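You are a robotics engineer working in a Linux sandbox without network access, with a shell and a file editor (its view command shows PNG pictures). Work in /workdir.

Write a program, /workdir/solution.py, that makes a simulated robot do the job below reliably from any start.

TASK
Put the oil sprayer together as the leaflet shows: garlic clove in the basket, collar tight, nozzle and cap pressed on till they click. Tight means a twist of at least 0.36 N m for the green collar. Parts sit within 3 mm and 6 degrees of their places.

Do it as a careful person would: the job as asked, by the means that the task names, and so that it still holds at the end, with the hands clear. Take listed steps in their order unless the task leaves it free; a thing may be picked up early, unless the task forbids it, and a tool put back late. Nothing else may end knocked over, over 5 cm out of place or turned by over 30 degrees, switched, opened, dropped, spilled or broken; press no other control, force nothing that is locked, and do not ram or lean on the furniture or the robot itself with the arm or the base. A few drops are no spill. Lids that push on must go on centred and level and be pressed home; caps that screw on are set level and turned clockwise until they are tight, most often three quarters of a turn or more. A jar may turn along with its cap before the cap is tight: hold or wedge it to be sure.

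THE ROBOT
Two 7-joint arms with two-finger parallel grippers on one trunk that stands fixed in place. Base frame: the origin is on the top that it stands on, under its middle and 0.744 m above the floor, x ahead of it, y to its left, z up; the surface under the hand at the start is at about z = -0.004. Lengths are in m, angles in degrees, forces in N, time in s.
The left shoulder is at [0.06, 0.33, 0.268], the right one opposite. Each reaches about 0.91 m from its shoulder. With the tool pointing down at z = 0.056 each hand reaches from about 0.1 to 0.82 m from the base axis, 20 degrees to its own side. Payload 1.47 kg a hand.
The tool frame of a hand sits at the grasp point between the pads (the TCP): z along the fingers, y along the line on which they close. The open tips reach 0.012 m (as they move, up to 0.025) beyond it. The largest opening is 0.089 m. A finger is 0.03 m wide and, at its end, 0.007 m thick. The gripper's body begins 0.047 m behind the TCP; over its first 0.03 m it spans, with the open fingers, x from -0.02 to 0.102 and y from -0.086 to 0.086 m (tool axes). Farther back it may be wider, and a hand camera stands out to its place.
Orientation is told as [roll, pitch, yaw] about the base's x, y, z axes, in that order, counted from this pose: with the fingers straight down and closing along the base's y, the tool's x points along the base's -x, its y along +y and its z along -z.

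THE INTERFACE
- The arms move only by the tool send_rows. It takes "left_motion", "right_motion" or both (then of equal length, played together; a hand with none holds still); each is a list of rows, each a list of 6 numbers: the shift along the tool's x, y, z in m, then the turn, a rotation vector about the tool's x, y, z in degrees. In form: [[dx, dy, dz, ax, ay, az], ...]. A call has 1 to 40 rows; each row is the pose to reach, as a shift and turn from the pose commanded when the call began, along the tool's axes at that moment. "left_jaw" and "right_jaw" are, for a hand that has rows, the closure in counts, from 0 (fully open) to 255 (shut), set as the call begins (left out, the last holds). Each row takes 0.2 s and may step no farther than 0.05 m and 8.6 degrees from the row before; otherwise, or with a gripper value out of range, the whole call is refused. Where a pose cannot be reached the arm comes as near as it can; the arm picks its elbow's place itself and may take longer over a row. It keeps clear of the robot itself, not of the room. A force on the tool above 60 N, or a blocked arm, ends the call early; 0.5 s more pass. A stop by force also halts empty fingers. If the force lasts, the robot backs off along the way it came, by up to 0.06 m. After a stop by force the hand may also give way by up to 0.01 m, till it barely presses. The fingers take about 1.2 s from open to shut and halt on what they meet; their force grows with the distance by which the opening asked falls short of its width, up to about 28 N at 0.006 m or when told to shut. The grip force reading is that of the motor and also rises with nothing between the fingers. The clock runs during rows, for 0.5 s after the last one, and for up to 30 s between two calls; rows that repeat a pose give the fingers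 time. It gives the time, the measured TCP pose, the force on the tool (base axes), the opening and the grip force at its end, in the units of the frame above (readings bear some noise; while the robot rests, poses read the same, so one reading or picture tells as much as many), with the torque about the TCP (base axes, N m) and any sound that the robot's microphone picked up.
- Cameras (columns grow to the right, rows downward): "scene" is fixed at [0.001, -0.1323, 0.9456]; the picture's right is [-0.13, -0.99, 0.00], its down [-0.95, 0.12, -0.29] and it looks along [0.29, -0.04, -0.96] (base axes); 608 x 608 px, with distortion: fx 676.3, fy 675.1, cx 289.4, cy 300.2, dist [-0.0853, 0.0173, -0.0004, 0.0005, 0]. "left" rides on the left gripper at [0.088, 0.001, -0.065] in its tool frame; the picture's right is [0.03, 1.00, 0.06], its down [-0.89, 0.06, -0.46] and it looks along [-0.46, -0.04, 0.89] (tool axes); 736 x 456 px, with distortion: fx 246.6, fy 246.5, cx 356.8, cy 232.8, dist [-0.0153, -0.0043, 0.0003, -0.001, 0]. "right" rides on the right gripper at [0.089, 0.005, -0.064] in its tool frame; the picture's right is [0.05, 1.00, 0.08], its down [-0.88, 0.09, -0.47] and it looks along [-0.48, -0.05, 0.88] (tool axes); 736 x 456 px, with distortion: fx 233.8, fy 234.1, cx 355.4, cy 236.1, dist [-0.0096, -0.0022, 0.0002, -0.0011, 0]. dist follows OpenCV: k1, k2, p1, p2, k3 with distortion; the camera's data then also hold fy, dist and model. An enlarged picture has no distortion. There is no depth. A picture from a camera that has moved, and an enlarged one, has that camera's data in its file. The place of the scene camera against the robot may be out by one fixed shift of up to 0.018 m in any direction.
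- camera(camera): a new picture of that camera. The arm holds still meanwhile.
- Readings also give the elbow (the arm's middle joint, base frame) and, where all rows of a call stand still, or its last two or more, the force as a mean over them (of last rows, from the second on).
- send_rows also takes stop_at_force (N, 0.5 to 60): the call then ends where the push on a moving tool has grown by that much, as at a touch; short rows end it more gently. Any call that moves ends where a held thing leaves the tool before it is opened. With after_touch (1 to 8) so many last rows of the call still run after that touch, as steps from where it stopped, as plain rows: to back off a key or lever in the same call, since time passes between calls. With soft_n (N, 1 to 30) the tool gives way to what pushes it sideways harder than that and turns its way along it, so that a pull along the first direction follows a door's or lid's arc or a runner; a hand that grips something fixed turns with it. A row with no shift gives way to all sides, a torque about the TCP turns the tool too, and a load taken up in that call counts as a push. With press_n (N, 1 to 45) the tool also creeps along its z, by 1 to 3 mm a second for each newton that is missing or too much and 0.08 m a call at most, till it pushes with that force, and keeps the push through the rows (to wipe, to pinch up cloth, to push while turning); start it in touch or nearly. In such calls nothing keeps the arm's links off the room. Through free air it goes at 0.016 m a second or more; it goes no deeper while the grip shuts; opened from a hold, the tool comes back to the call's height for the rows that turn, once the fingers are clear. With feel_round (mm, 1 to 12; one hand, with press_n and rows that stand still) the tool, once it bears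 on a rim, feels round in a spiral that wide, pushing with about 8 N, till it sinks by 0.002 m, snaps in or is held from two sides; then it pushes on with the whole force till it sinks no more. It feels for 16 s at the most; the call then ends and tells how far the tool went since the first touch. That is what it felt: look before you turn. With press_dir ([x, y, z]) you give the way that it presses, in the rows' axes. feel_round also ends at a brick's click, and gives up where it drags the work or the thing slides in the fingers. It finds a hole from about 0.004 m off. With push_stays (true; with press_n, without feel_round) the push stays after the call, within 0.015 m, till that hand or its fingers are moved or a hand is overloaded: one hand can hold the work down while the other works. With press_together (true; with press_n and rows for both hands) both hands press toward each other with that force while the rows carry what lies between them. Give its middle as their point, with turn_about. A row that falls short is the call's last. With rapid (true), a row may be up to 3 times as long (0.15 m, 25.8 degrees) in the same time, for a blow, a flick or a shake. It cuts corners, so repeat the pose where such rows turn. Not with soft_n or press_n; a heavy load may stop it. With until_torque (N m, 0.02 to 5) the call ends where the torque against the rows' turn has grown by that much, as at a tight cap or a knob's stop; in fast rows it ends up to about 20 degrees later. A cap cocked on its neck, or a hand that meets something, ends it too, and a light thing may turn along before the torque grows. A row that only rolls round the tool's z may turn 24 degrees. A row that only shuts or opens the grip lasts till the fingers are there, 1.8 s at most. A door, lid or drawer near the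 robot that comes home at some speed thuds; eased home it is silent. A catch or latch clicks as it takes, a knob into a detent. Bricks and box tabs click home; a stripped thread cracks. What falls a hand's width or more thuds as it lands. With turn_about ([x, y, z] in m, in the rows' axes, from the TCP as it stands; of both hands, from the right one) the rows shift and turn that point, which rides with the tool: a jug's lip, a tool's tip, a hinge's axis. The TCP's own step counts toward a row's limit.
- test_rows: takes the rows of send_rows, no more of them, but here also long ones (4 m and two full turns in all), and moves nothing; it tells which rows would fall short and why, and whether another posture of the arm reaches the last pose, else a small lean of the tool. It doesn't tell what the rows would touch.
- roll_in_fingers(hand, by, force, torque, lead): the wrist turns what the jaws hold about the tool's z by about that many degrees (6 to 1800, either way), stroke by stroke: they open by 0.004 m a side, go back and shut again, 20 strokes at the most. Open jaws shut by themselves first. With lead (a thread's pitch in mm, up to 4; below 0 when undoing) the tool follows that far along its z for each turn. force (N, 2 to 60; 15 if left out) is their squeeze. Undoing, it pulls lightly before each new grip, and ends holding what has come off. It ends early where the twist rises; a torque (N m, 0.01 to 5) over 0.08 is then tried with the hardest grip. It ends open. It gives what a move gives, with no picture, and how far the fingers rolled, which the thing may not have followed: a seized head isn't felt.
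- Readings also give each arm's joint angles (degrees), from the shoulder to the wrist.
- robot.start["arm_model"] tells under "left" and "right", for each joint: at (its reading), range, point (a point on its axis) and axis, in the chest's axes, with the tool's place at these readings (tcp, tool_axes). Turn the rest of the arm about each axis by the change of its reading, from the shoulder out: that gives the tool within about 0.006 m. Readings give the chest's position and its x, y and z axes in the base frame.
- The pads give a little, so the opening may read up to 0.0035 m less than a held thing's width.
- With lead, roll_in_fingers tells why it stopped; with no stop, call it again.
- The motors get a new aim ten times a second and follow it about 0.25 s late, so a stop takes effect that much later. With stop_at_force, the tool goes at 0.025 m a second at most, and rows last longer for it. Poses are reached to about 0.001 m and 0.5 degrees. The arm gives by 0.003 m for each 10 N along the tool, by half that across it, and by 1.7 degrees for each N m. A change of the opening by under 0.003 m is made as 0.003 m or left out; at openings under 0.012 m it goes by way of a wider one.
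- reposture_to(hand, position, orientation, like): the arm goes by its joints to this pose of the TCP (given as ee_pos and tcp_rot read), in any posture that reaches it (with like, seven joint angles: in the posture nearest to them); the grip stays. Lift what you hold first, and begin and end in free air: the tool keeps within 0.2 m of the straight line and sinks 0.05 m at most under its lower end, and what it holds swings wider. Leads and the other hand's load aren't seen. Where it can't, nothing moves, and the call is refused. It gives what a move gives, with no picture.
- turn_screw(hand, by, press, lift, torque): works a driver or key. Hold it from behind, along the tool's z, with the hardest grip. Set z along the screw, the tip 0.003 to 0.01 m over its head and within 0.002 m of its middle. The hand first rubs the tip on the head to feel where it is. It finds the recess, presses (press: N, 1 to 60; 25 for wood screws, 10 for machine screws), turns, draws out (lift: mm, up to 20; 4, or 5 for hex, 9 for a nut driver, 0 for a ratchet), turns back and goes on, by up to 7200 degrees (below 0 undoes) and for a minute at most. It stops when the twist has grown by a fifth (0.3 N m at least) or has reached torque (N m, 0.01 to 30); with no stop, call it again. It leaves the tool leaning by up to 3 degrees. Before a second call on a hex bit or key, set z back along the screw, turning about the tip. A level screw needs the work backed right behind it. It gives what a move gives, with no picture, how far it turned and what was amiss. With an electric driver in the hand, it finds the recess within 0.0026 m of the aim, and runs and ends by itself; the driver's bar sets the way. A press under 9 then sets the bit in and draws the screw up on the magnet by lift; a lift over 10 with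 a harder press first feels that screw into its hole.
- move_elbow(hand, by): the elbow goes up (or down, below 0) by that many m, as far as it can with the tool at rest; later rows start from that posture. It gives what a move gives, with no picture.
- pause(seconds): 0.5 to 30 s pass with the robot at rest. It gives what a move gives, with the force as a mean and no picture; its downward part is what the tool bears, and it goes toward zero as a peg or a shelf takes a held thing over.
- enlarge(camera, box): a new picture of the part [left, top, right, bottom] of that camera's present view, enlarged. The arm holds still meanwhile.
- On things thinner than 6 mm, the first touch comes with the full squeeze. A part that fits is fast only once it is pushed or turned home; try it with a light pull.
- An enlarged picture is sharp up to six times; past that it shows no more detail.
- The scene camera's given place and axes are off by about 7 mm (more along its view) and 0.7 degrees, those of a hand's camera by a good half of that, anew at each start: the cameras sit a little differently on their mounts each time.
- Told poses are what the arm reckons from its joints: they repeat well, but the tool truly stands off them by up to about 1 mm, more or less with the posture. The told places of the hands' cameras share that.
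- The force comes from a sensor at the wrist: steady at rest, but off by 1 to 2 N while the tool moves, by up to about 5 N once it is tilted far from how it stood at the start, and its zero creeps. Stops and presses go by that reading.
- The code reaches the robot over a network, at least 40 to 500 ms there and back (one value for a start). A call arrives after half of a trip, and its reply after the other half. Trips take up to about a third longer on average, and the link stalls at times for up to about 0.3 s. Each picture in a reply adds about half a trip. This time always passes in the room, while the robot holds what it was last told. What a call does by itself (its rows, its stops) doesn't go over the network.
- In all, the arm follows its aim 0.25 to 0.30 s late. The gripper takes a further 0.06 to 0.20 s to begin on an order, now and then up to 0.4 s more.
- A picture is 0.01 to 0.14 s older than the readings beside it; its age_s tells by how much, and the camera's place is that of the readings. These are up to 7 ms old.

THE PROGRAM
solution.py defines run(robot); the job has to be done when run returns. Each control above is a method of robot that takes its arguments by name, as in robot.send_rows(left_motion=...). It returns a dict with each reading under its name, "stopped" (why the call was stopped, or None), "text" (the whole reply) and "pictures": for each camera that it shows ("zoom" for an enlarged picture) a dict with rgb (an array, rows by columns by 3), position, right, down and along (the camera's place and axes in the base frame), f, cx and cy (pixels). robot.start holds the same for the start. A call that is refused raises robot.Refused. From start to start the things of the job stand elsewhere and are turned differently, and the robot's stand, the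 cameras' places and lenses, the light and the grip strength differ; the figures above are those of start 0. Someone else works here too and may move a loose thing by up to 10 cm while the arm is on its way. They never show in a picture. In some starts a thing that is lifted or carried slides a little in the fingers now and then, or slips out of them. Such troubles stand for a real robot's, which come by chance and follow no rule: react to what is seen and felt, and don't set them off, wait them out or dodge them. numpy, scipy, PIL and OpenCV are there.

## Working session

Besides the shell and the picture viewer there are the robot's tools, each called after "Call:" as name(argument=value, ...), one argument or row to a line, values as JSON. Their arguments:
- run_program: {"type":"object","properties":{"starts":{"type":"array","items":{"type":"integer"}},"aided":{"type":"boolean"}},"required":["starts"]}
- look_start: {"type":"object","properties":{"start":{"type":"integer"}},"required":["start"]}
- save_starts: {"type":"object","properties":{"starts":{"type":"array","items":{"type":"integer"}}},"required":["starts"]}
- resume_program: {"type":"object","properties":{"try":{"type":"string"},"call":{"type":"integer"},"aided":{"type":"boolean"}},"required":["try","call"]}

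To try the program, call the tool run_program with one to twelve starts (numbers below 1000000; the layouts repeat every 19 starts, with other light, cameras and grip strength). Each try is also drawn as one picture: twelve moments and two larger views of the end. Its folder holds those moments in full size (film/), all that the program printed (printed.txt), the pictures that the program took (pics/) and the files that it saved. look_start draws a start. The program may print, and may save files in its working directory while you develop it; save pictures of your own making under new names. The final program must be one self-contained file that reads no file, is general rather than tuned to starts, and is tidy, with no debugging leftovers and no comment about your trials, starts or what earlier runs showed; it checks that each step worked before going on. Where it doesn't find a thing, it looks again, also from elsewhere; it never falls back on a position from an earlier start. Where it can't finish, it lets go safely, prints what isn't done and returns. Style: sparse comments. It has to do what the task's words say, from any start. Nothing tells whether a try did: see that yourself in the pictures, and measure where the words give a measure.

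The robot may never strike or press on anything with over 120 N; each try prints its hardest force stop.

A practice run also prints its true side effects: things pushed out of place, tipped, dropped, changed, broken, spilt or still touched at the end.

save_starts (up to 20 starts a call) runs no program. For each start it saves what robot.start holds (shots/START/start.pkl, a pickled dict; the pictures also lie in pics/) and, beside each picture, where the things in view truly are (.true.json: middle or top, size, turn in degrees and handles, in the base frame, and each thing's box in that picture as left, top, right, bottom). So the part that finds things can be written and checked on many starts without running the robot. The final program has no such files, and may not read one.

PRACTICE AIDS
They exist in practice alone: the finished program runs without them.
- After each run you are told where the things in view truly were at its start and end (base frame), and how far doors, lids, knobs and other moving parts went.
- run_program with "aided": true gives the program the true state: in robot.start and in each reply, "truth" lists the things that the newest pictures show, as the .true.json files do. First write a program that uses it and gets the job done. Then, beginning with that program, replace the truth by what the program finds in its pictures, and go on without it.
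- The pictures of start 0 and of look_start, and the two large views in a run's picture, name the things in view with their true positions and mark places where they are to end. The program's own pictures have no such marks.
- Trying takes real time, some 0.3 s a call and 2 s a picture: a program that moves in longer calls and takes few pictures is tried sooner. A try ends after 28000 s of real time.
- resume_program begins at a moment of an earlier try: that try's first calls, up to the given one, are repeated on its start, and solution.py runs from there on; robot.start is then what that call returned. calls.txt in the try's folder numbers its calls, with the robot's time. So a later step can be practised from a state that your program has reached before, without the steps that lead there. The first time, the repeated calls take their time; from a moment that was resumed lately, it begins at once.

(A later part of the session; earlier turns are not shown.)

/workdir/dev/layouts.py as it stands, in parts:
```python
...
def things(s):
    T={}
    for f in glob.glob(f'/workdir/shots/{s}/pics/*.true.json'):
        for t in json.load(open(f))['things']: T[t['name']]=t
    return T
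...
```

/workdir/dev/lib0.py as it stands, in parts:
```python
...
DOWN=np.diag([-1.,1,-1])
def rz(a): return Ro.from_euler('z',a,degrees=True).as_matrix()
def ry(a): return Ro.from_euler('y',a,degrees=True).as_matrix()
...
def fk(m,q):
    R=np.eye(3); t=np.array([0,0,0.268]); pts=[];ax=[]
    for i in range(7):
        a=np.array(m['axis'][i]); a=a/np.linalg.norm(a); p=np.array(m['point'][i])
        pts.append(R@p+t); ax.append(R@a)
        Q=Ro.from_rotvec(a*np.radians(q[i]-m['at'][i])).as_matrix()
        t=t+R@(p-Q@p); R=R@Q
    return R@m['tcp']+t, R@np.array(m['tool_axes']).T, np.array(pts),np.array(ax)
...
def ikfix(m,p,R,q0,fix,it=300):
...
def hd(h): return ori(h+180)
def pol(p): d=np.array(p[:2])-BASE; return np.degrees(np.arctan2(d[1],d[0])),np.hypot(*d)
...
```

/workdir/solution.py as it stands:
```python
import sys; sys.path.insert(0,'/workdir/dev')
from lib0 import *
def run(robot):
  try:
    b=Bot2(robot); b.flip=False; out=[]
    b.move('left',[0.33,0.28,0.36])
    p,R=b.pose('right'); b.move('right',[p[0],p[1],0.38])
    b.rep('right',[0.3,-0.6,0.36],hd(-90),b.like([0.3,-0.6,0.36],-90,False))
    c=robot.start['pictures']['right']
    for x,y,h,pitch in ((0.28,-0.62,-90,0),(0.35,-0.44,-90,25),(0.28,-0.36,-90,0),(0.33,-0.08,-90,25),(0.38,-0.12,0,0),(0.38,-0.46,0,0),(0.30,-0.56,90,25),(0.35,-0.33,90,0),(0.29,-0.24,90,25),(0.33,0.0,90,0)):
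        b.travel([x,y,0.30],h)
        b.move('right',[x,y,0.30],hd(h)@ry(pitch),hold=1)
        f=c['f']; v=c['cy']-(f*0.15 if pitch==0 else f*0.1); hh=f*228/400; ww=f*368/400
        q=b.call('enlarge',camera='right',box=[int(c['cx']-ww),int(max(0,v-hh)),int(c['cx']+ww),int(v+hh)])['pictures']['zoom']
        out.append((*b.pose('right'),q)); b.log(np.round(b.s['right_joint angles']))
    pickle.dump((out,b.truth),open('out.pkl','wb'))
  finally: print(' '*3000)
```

```bash
cd /workdir && ls runs/011_start12/film; cat runs/011_start12/solution.py; cat runs/010_start12/solution.py; cat runs/007_start15/calls.txt | cut -c1-220 | head -30
```

```text
00_153s.png
01_161s.png
02_181s.png
03_191s.png
04_203s.png
05_228s.png
06_240s.png
07_272s.png
08_286s.png
09_303s.png
10_339s.png
11_351s.png
import sys; sys.path.insert(0,'/workdir/dev')
from lib0 import *
def run(robot):
  try:
    b=Bot2(robot); b.setup()
    b.move('right',None,hd(60))
    done=False
    for stroke in range(8):
        b.jaw('right',255); b.log('grip')
        for k in range(2):
            r=b.call('send_rows',right_motion=[[0,0,0,0,0,6*(i+1)] for i in range(15)],press_n=5,until_torque=0.5); b.log('turn'); b.tr('collar','bottle')
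            if r['stopped']: done=True; break
        if done: break
        b.jaw('right',cnt(0.066)); b.move('right',None,hd(-30)); b.move('right',None,hd(60))
    b.call('pause',seconds=0.5); b.log('rest')
    for k in range(3):
        b.call('send_rows',right_motion=[[0,0,0,0,0,1]]); b.log('1deg')
    b.tr('collar','bottle')
    b.w=0.054; b.let('collar')
    b.pick('nozzle',-90); b.over('nozzle',.157,-60)
  finally: print(' '*3000)
import sys; sys.path.insert(0,'/workdir/dev')
from lib0 import *
def run(robot):
  try:
    b=Bot2(robot); b.setup()
    m=robot.start['arm_model']['left']
    R=rz(-97)@ry(-90)@DOWN@rz(180); c=np.array(b.T('bottle')['centre']); c[2]=b.z0+0.068
    P=c-0.05*R[:,2]+[0.06,0,0.07]
    q,e=ikfix(m,P,R,[102,43,-36,157,164,110,-160],6)
    b.rep('left',P,R,q); print(q,b.s['left_joint angles'],b.s['left_elbow'])
    b.move('left',c-0.055*R[:,2]+[0,0,0.02],R); print(b.s['left_joint angles'],b.s['left_elbow'],b.s['right_elbow'],fk(robot.start['arm_model']['right'],b.s['right_joint angles'])[2][4])
    def probe():
        for z in (0.03,0.05,0.07,0.09):
            print(z,b.call('test_rows',left_motion=[b.row('left',np.r_[c[:2],z]-k*R[:,2],R) for k in (0.055,0.0)])['text'][:150])
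    probe()
    b.jaw('right',cnt(0.07))
    p,Rr=b.pose('right')
    b.move('right',p+[0,0,0.05]); probe()
    b.move('right',p+[0,0,0.14])
    b.goto(p+[0,0,0.08],-60,False); b.move('right',p); print(b.s['right_joint angles']); probe()
    b.move('left',c-0.008*R[:,2],R,stop_at_force=6); b.log('left','left'); print(b.s['left_joint angles'])
    b.jaw('left',255); b.log('left','left'); b.log('r'); b.tr('collar','bottle')
    for a in (20,40,-30,-60,-90,-120,-150):
        print(a,b.call('test_rows',right_motion=[[0,0,0.008,0,0,a]])['text'][:150])
  finally: print(' '*3000)
1 2.2 s send_rows
2 4.1 s reposture_to
3 6.0 s send_rows
4 7.4 s send_rows
5 8.4 s send_rows
6 10.5 s send_rows
7 11.9 s send_rows
8 13.8 s send_rows
9 16.4 s send_rows
10 17.8 s send_rows
11 19.3 s send_rows
12 20.9 s send_rows
13 22.2 s send_rows
14 24.8 s send_rows
15 25.6 s send_rows
16 26.7 s send_rows
17 28.7 s send_rows
18 30.7 s send_rows
19 32.1 s send_rows
20 34.2 s send_rows
21 35.0 s send_rows
22 39.3 s send_rows
23 40.5 s send_rows
24 41.7 s send_rows
25 45.0 s send_rows
26 47.1 s send_rows
27 48.6 s send_rows
28 50.8 s send_rows
29 52.3 s send_rows
30 53.9 s send_rows
```

```bash
cd /workdir && cat > dev/leftreach.py <<'E'
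from lib0 import *
from layouts import things
d=pickle.load(open('/workdir/shots/12/start.pkl','rb'))
m=d['arm_model']['left']; mr=d['arm_model']['right']
lo,hi=np.array(m['range']).T
def sol(W,az,j7,z=0.07):
    R=rz(az)@ry(-90)@DOWN@rz(180); p=np.r_[W,z]-0.008*R[:,2]
    out=[]
    for q0 in ([102,43,-36,157,164,110,j7],[-70,10,0,120,0,-40,j7],[-70,10,0,120,170,60,j7],[-70,10,0,120,-170,60,j7],[110,-30,170,100,170,60,j7]):
        q,e=ikfix(m,p,R,q0,6,it=80)
        if e<1e-3 and not any(abs(q-o).max()<1 for o in out): out.append(q)
    return out
for W,az in (((0.19,-0.07),-97),((0.25,-0.2),-90),((0.25,-0.2),-75),((0.3,-0.33),-80),((0.3,-0.33),-70),((0.29,-0.43),-75)):
    for j7 in (-160,160):
        for q in sol(W,az,j7):
            P=fk(m,q)[2]; print(W,az,q.round(),int(np.minimum(q-lo,hi-q).min()),P[3].round(2),P[4].round(2))
for s in range(19):
    b=[t for n,t in things(s).items() if n.endswith('bottle')]
    if b:
        c=b[0]['centre']; az,r=pol(c)
        print(s,c,round(az),round(r,3),ikfix(mr,[c[0],c[1],0.125],hd(az),[az,-30,0,150,0,60,0],2)[0].round())
print(ikfix(mr,[0.28,-0.33,0.025],hd(0),[0,-30,0,150,0,60,0],2)[0].round())
E
cd dev && time python3 leftreach.py; head -c 1500 ../runs/010_start12/printed.txt
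```

```text
(0.19, -0.07) -97 [ 104.   48.  -45.  162.  153.  121. -160.] 15 [0.04 0.09 0.44] [0.2  0.19 0.14]
(0.19, -0.07) -97 [ 117. -115. -128.  162.   27.  346. -160.] -167 [0.21 0.54 0.11] [0.2  0.19 0.14]
(0.19, -0.07) -97 [ -63.  115.   52.  162.   27.  -14. -160.] 2 [0.21 0.54 0.11] [0.2  0.19 0.14]
(0.19, -0.07) -97 [ 117. -115. -128.  162.   27.  -14. -160.] 0 [0.21 0.54 0.11] [0.2  0.19 0.14]
(0.19, -0.07) -97 [-14.  47.  45. 154. 111.  63. 160.] 15 [0.3  0.35 0.44] [0.25 0.18 0.14]
(0.19, -0.07) -97 [ -14.   47.   45.  154.  111. -297.  160.] -201 [0.3  0.35 0.44] [0.25 0.18 0.14]
(0.19, -0.07) -97 [ 166.  313. -135.  154.  111. -297.  160.] -201 [0.3  0.35 0.44] [0.25 0.18 0.14]
(0.25, -0.2) -90 [  92.   41.  -31.  139.  159.   94. -160.] 15 [0.08 0.1  0.46] [0.22 0.05 0.14]
(0.25, -0.2) -90 [ 145. -140. -107.  139.   21.  331. -160.] -152 [0.23 0.39 0.03] [0.22 0.05 0.14]
(0.25, -0.2) -90 [ -35.  140.   73.  139.   21.  -29. -160.] -22 [0.23 0.39 0.03] [0.22 0.05 0.14]
(0.25, -0.2) -90 [  4.  53.  47. 134. 131.  59. 160.] 15 [0.31 0.27 0.41] [0.28 0.05 0.14]
(0.25, -0.2) -90 [   4.   53.   47.  134.  131. -301.  160.] -205 [0.31 0.27 0.41] [0.28 0.05 0.14]
(0.25, -0.2) -90 [   4.  413.   47.  134.  131. -301.  160.] -295 [0.31 0.27 0.41] [0.28 0.05 0.14]
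(0.25, -0.2) -75 [ 105.   41.  -32.  142. -175.   87. -160.] 0 [0.03 0.11 0.46] [0.16 0.04 0.14]
(0.25, -0.2) -75 [ 134. -160. -123.  142.   -5.  318. -160.] -140 [ 0.14  0.35 -0.02] [0.16 0.04 0.14]
(0.25, -0.2) -75 [ -46.  160.   57.  142.   -5.  -42. -160.] -42 [ 0.14  0.35 -0.02] [0.16 0.04 0.14]
(0.25, -0.2) -75 [ 25.  43.  34. 141. 159.  79. 160.] 15 [0.26 0.2  0.45] [0.21 0.05 0.14]
(0.25, -0.2) -75 [-146.  170.  -27.  141.   21. -405.  160.] -310 [ 0.04  0.31 -0.03] [0.21 0.05 0.14]
(0.3, -0.33) -80 [  88.   50.  -23.  112.  173.   72. -160.] 2 [0.09 0.08 0.42] [ 0.23 -0.08  0.14]
(0.3, -0.33) -80 [-166. -151.  -65.  112.    7.  327. -160.] -148 [0.21 0.25 0.02] [ 0.23 -0.08  0.14]
(0.3, -0.33) -80 [  75.   68.  168.  294.  -13.   46. -160.] -113 [0.11 0.08 0.43] [ 0.23 -0.08  0.14]
(0.3, -0.33) -80 [ 27.  59.  40. 108. 151.  56. 160.] 15 [0.29 0.18 0.39] [ 0.28 -0.07  0.14]
(0.3, -0.33) -80 [  51.  162.  168.  108.   29. -398.  160.] -303 [0.14 0.22 0.  ] [ 0.28 -0.07  0.14]
(0.3, -0.33) -80 [  29.  129.  -59.  297. -118.   -4.  160.] -116 [0.27 0.27 0.06] [ 0.28 -0.07  0.14]
(0.3, -0.33) -70 [ 101.   53.  -31.  112. -169.   66. -160.] 5 [0.04 0.07 0.41] [ 0.19 -0.1   0.14]
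(0.3, -0.33) -70 [-140. -161.  -39.  112.  -11.  322. -160.] -143 [0.14 0.22 0.  ] [ 0.19 -0.1   0.14]
(0.3, -0.33) -70 [  96.   74.  145.  294.   19.   40. -160.] -113 [0.   0.06 0.39] [ 0.19 -0.1   0.14]
(0.3, -0.33) -70 [ 40.  53.  31. 112. 169.  66. 160.] 5 [0.24 0.14 0.41] [ 0.24 -0.08  0.14]
(0.3, -0.33) -70 [ 101.  161. -141.  112.   11. -398.  160.] -303 [0.07 0.19 0.  ] [ 0.24 -0.08  0.14]
(0.3, -0.33) -70 [-79. 199.  39. 112.  11. -38. 160.] -80 [0.07 0.19 0.  ] [ 0.24 -0.08  0.14]
(0.29, -0.43) -75 [  94.   63.  -27.   86. -173.   54. -160.] 1 [0.06 0.05 0.36] [ 0.2  -0.19  0.14]
(0.29, -0.43) -75 [-123. -146.  -25.   86.   -7.  331. -160.] -153 [0.15 0.15 0.05] [ 0.2  -0.19  0.14]
(0.29, -0.43) -75 [  89.   83.  145.  320.   17.   28. -160.] -138 [0.03 0.04 0.35] [ 0.2  -0.19  0.14]
(0.29, -0.43) -75 [ 47.  65.  32.  85. 165.  51. 160.] 9 [0.23 0.1  0.35] [ 0.25 -0.18  0.14]
(0.29, -0.43) -75 [-101.  213.   13.   85.   15. -389.  160.] -294 [0.11 0.13 0.05] [ 0.25 -0.18  0.14]
(0.29, -0.43) -75 [  61.  126.  -22.  321. -142.   -2.  160.] -139 [0.18 0.16 0.06] [ 0.25 -0.18  0.14]
(0.29, -0.43) -75 [-101.  213.   13.   85.   15.  -29.  160.] -95 [0.11 0.13 0.05] [ 0.25 -0.18  0.14]
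(0.29, -0.43) -75 [  79. -213. -167.   85.   15.  -29.  160.] -97 [0.11 0.13 0.05] [ 0.25 -0.18  0.14]
0 [0.246, -0.009, 0.055] 60 0.371 [ 60. -10.   0. 146.   0.  44.  -0.]
1 [0.225, -0.156, 0.052] 47 0.24 [ 47. -41.   0. 169.   0.  52.  -0.]
2 [0.274, -0.29, 0.054] 11 0.218 [ 11. -49.   0. 173.   0.  56.  -0.]
3 [0.235, -0.237, 0.052] 28 0.198 [ 28. -56.   0. 176.   0.  60.  -0.]
4 [0.213, -0.194, 0.06] 42 0.205 [ 42. -53.   0. 175.   0.  58.  -0.]
5 [0.216, -0.291, 0.056] 14 0.161 [ 14. -73.   0. 181.   0.  72.  -0.]
6 [0.206, -0.14, 0.05] 52 0.24 [ 52. -41.   0. 169.   0.  52.  -0.]
7 [0.296, -0.433, 0.051] -24 0.257 [-24. -36.   0. 166.   0.  49.  -0.]
8 [0.382, -0.486, 0.062] -26 0.358 [-26. -12.   0. 149.   0.  44.  -0.]
9 [0.328, -0.412, 0.051] -17 0.28 [-17. -30.   0. 163.   0.  47.  -0.]
10 [0.283, -0.261, 0.052] 17 0.233 [ 17. -43.   0. 170.   0.  53.  -0.]
11 [0.267, -0.328, 0.053] 1 0.207 [  1. -52.   0. 175.   0.  58.  -0.]
12 [0.365, -0.325, 0.06] 1 0.305 [  1. -24.   0. 158.   0.  45.  -0.]
13 [0.21, -0.275, 0.052] 20 0.16 [ 20. -74.   0. 181.   0.  72.  -0.]
14 [0.245, -0.177, 0.057] 40 0.24 [ 40. -41.   0. 169.   0.  52.  -0.]
15 [0.301, -0.407, 0.047] -18 0.253 [-18. -37.   0. 167.   0.  50.  -0.]
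16 [0.271, -0.215, 0.059] 29 0.24 [ 29. -41.   0. 169.   0.  52.  -0.]
17 [0.281, -0.15, 0.057] 39 0.285 [ 39. -28.   0. 162.   0.  47.  -0.]
18 [0.404, -0.522, 0.057] -29 0.394 [-29.  -5.   0. 142.   0.  44.  -0.]
[ -0. -21.   0. 179.   0.  22.  -0.]
[  99.1838   36.1515  -67.2748  161.8185  125.1392  116.8645 -160.    ] [96.5, 33.1, -65.7, 161.5, 122.6, 114.2, -161.9] [0.0871, 0.1481, 0.5018]
[88.5, 38.6, -46.6, 165.5, 130.4, 119.6, -172.8] [0.104, 0.1199, 0.4741] [0.1589, -0.3077, 0.5481] [0.19   0.0078 0.3973]
0.03 left hand would fall short: row 1, 2 (row 1: the arm would meet the other arm; short by 0.056 m and 0.0 degrees; another posture of the arm reaches th
0.05 left hand would fall short: row 1, 2 (row 1: the arm would meet the other arm; short by 0.037 m and 0.0 degrees; another posture of the arm reaches th
0.07 left hand would fall short: row 1, 2 (row 1: the arm would meet the other arm; short by 0.016 m and 0.0 degrees; another posture of the arm reaches th
0.09 every row is in reach
0.03 left hand would fall short: row 1, 2 (row 1: the arm would meet the other arm; short by 0.043 m and 0.0 degrees; another posture of the arm reaches th
0.05 left hand would fall short: row 1, 2 (row 1: the arm would meet the other arm; short by 0.023 m and 0.0 degrees; another posture of the arm reaches th
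0.07 every row is in reach
0.09 every row is in reach
[25.7, -36.5, 37.8, 156.7, 25.6, 56.5, 102.8]
0.03 every row is in reach
0.05 every row is in reach
0.07 every row is in reach
0.09 every row is in reach
left 184.5 l [191.3 -61.3 66.8] [-154.2 90.0 -70.9] F[-0.1 -0.4 0.1] T[0.02 -0.01 0.00] g88.7  
[87.9, 39.7, -36.1, 159.9, 141.2, 114.5, -171.2]
left 186.8 l [191.4 -61.1 66.9] [-151.2 90.0 -67.8] F[-0.3 -1.0 0.3] T[-
real	0m1.427s
user	0m1.188s
sys	0m0.111s
```

View /workdir/runs/011_start12/film/02_181s.png

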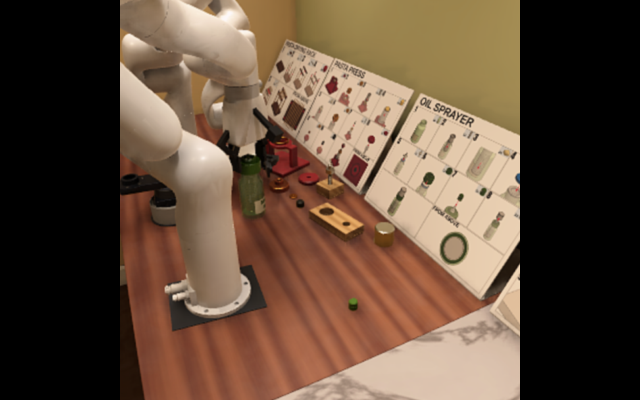

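```bash
cd /workdir && cat runs/012_start12/solution.py; cut -c1-150 runs/012_start12/printed.txt | grep -v '^ *$' | head -90
```

```text
import sys; sys.path.insert(0,'/workdir/dev')
from lib0 import *
def run(robot):
  try:
    b=Bot2(robot); b.setup(); b.w=0.0166; b.drop=0.0292
    for n,zb in (('nozzle',.148),('cap',.133)):
        if n=='cap': b.pick('cap',-90); b.over('cap',.167,-60)
        b.down(n,zb,4)
        for k in range(16):
            r=b.call('send_rows',right_motion=[[0,0,0.0015,0,0,0]]); b.log('push')
            if 'heard' in r or r['right_contact_force'][2]>45: break
        b.tr(n,'pump')
        for k in range(2):
            r=b.call('send_rows',right_motion=[[0,0,0.0015,0,0,0]]); b.log('push')
        b.tr(n,'pump')
        b.call('send_rows',right_motion=[[0,0,-b.s['right_contact_force'][2]*0.0003,0,0,0]]); b.log('relax')
        b.let(n)
    b.jaw('left',0); p,R=b.pose('left'); b.move('left',p-0.05*R[:,2]+[0,0,0.02]); b.move('left',p-0.05*R[:,2]+[0.06,0,0.12]); b.log('l','left')
  finally: print(' '*3000)
down (0.1825) 353.0 r [191.5 -65.8 189.6] [0.1 -0.2 119.9] F[-0.9 0.1 1.2] T[-0.02 0.03 0.00] g16.3 row 4 (right hand): touch 
    ('nozzle', [0.192, -0.066, 0.169], 133.0, 0, [0.16, 0.178]) ('bottle', [0.191, -0.066, 0.06], 52.0, 0, [-0.001, 0.121])
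push 354.0 r [191.3 -66.2 189.6] [-0.1 -0.3 119.9] F[0.3 1.7 2.7] T[0.01 0.01 0.00] g16.3  
push 355.0 r [191.8 -65.8 188.3] [0.0 -0.2 119.9] F[-0.8 -0.7 6.0] T[0.00 0.06 -0.01] g16.3  
push 356.1 r [191.8 -65.9 188.2] [-0.1 -0.3 119.9] F[-0.4 0.4 6.7] T[0.01 0.04 -0.01] g16.3  
push 357.2 r [191.7 -65.8 188.1] [-0.1 -0.3 120.0] F[-1.2 -0.6 10.5] T[-0.03 0.07 0.00] g16.3  
push 358.2 r [191.8 -65.7 187.9] [-0.1 -0.2 120.0] F[-1.6 -1.9 13.2] T[-0.06 0.10 0.00] g16.3  
push 359.3 r [192.0 -65.4 187.7] [-0.1 -0.2 120.0] F[-2.3 -2.7 15.7] T[-0.09 0.10 0.01] g16.3  
push 360.3 r [192.1 -65.3 187.2] [-0.1 -0.2 120.0] F[-2.8 -3.3 17.7] T[-0.12 0.11 0.01] g16.3  
push 361.4 r [192.3 -65.2 186.7] [-0.2 -0.3 120.0] F[-3.0 -3.3 19.8] T[-0.11 0.16 0.01] g16.3  
push 362.4 r [192.5 -64.9 186.4] [-0.2 -0.2 120.0] F[-3.6 -4.1 21.8] T[-0.12 0.15 0.00] g16.3  
push 363.4 r [192.6 -64.8 185.9] [-0.3 -0.3 120.0] F[-3.9 -4.8 25.2] T[-0.14 0.17 0.00] g16.3  
push 364.5 r [192.8 -64.5 185.6] [-0.3 -0.3 120.0] F[-4.4 -5.6 27.1] T[-0.13 0.16 0.01] g16.3  
push 365.6 r [192.6 -64.6 180.7] [-0.2 -0.3 120.0] F[-4.1 -3.9 20.8] T[-0.14 0.12 -0.01] g16.3  {'heard': 'snap'}
    ('nozzle', [0.193, -0.064, 0.161], 134.0, 0, [0.152, 0.17]) ('pump', [0.192, -0.065, 0.125], -21.0, 0, [0.088, 0.162])
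push 366.6 r [192.7 -64.4 180.7] [-0.3 -0.3 120.0] F[-4.2 -4.6 23.8] T[-0.14 0.14 0.00] g16.3  
push 367.6 r [192.9 -64.1 180.7] [-0.3 -0.3 120.0] F[-4.8 -5.3 26.1] T[-0.16 0.13 0.01] g16.3  
    ('nozzle', [0.193, -0.064, 0.161], 134.0, 0, [0.152, 0.17]) ('pump', [0.193, -0.064, 0.125], -20.0, 0, [0.088, 0.162])
relax 368.7 r [192.2 -65.1 180.5] [-0.2 -0.3 120.0] F[-2.0 -0.2 10.5] T[-0.01 0.07 0.02] g16.3  
open 371.0 r [191.9 -65.8 180.7] [-0.2 -0.3 120.0] F[0.2 0.3 0.1] T[-0.04 0.03 0.00] g32.3  
    ('nozzle', [0.192, -0.065, 0.161], 134.0, 0, [0.152, 0.169]) ('bottle', [0.191, -0.066, 0.06], 52.0, 0, [-0.001, 0.121])
cap grip 384.6 r [437.2 -289.9 37.2] [0.0 0.0 90.1] F[-0.1 0.2 0.7] T[-0.02 0.00 0.00] g42.8  
    ('cap', [0.437, -0.291, 0.019], 123.0, 0, [-0.001, 0.039])
lift 386.6 r [436.2 -291.6 200.2] [0.1 -0.1 90.1] F[0.1 0.1 -0.2] T[-0.01 0.01 -0.01] g42.8  
over 390.6 r [190.7 -65.7 215.4] [0.0 -0.1 120.2] F[0.0 0.2 -0.4] T[-0.03 -0.01 0.00] g42.8  
    ('cap', [0.191, -0.066, 0.195], 154.0, 0, [0.174, 0.215]) ('bottle', [0.191, -0.066, 0.06], 52.0, 0, [-0.001, 0.121])
down (0.1757) 393.7 r [191.4 -65.3 179.1] [0.0 -0.1 120.2] F[0.1 0.1 -0.2] T[0.00 0.01 0.00] g42.8 row 11 (right hand): touch 
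    ('cap', [0.192, -0.066, 0.158], 154.0, 0, [0.138, 0.179]) ('bottle', [0.191, -0.066, 0.06], 52.0, 0, [-0.001, 0.121])
push 394.7 r [191.4 -65.2 179.0] [-0.1 -0.2 120.2] F[0.0 -0.3 2.3] T[-0.07 0.06 0.00] g42.8  
push 395.7 r [191.4 -65.1 178.9] [-0.1 -0.2 120.2] F[-0.5 -1.0 6.3] T[-0.07 0.05 0.00] g42.8  
push 396.8 r [191.4 -64.7 179.0] [0.0 -0.1 120.2] F[-1.6 -2.5 9.8] T[-0.13 0.10 0.00] g42.8  
push 397.8 r [191.4 -64.7 178.9] [-0.1 -0.1 120.2] F[-2.1 -2.9 13.5] T[-0.16 0.14 0.00] g42.8  
push 398.9 r [191.5 -64.6 178.9] [-0.1 -0.1 120.2] F[-2.7 -3.6 15.7] T[-0.17 0.14 0.00] g42.8  
push 399.9 r [191.6 -64.2 178.9] [0.0 -0.1 120.2] F[-3.5 -5.0 20.4] T[-0.27 0.19 0.01] g42.8  
push 400.9 r [192.2 -64.1 178.9] [0.0 0.0 120.2] F[-4.0 -6.2 23.0] T[-0.33 0.21 0.01] g42.8  
push 402.0 r [192.2 -64.1 178.8] [0.0 -0.1 120.2] F[-4.6 -6.5 26.6] T[-0.34 0.23 0.00] g42.8  
push 403.0 r [192.3 -64.0 178.8] [-0.1 -0.1 120.2] F[-4.9 -6.9 28.8] T[-0.35 0.22 0.00] g42.8  
push 404.0 r [192.1 -63.8 177.8] [0.0 -0.1 120.2] F[-5.4 -8.7 32.0] T[-0.45 0.35 -0.01] g42.8  {'heard': 'snap'}
    ('cap', [0.192, -0.064, 0.157], 154.0, 0, [0.137, 0.178]) ('pump', [0.193, -0.064, 0.125], -20.0, 0, [0.088, 0.162])
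push 405.1 r [192.2 -63.5 177.7] [0.0 -0.2 120.3] F[-5.8 -8.5 33.6] T[-0.38 0.40 0.03] g42.8  
push 406.1 r [191.8 -63.8 172.3] [-0.2 -0.2 120.1] F[-4.9 -5.6 23.6] T[-0.14 0.19 -0.05] g42.8  
    ('cap', [0.192, -0.064, 0.157], 154.0, 0, [0.137, 0.178]) ('pump', [0.193, -0.064, 0.125], -20.0, 0, [0.088, 0.162])
relax 407.2 r [191.6 -64.4 172.1] [-0.2 -0.3 120.2] F[-2.2 -0.1 9.8] T[-0.12 0.12 0.00] g42.8  
open 409.4 r [190.8 -64.9 172.2] [-0.1 -0.1 120.1] F[0.0 0.2 -0.2] T[-0.03 0.00 0.00] g59.8  
    ('cap', [0.191, -0.066, 0.157], 154.0, 0, [0.137, 0.177]) ('bottle', [0.191, -0.066, 0.06], 51.0, 0, [-0.001, 0.121])
l 415.9 l [259.4 -10.4 186.6] [-0.3 90.0 82.2] F[0.0 -0.6 0.2] T[0.04 -0.03 -0.02] g88.7  
```

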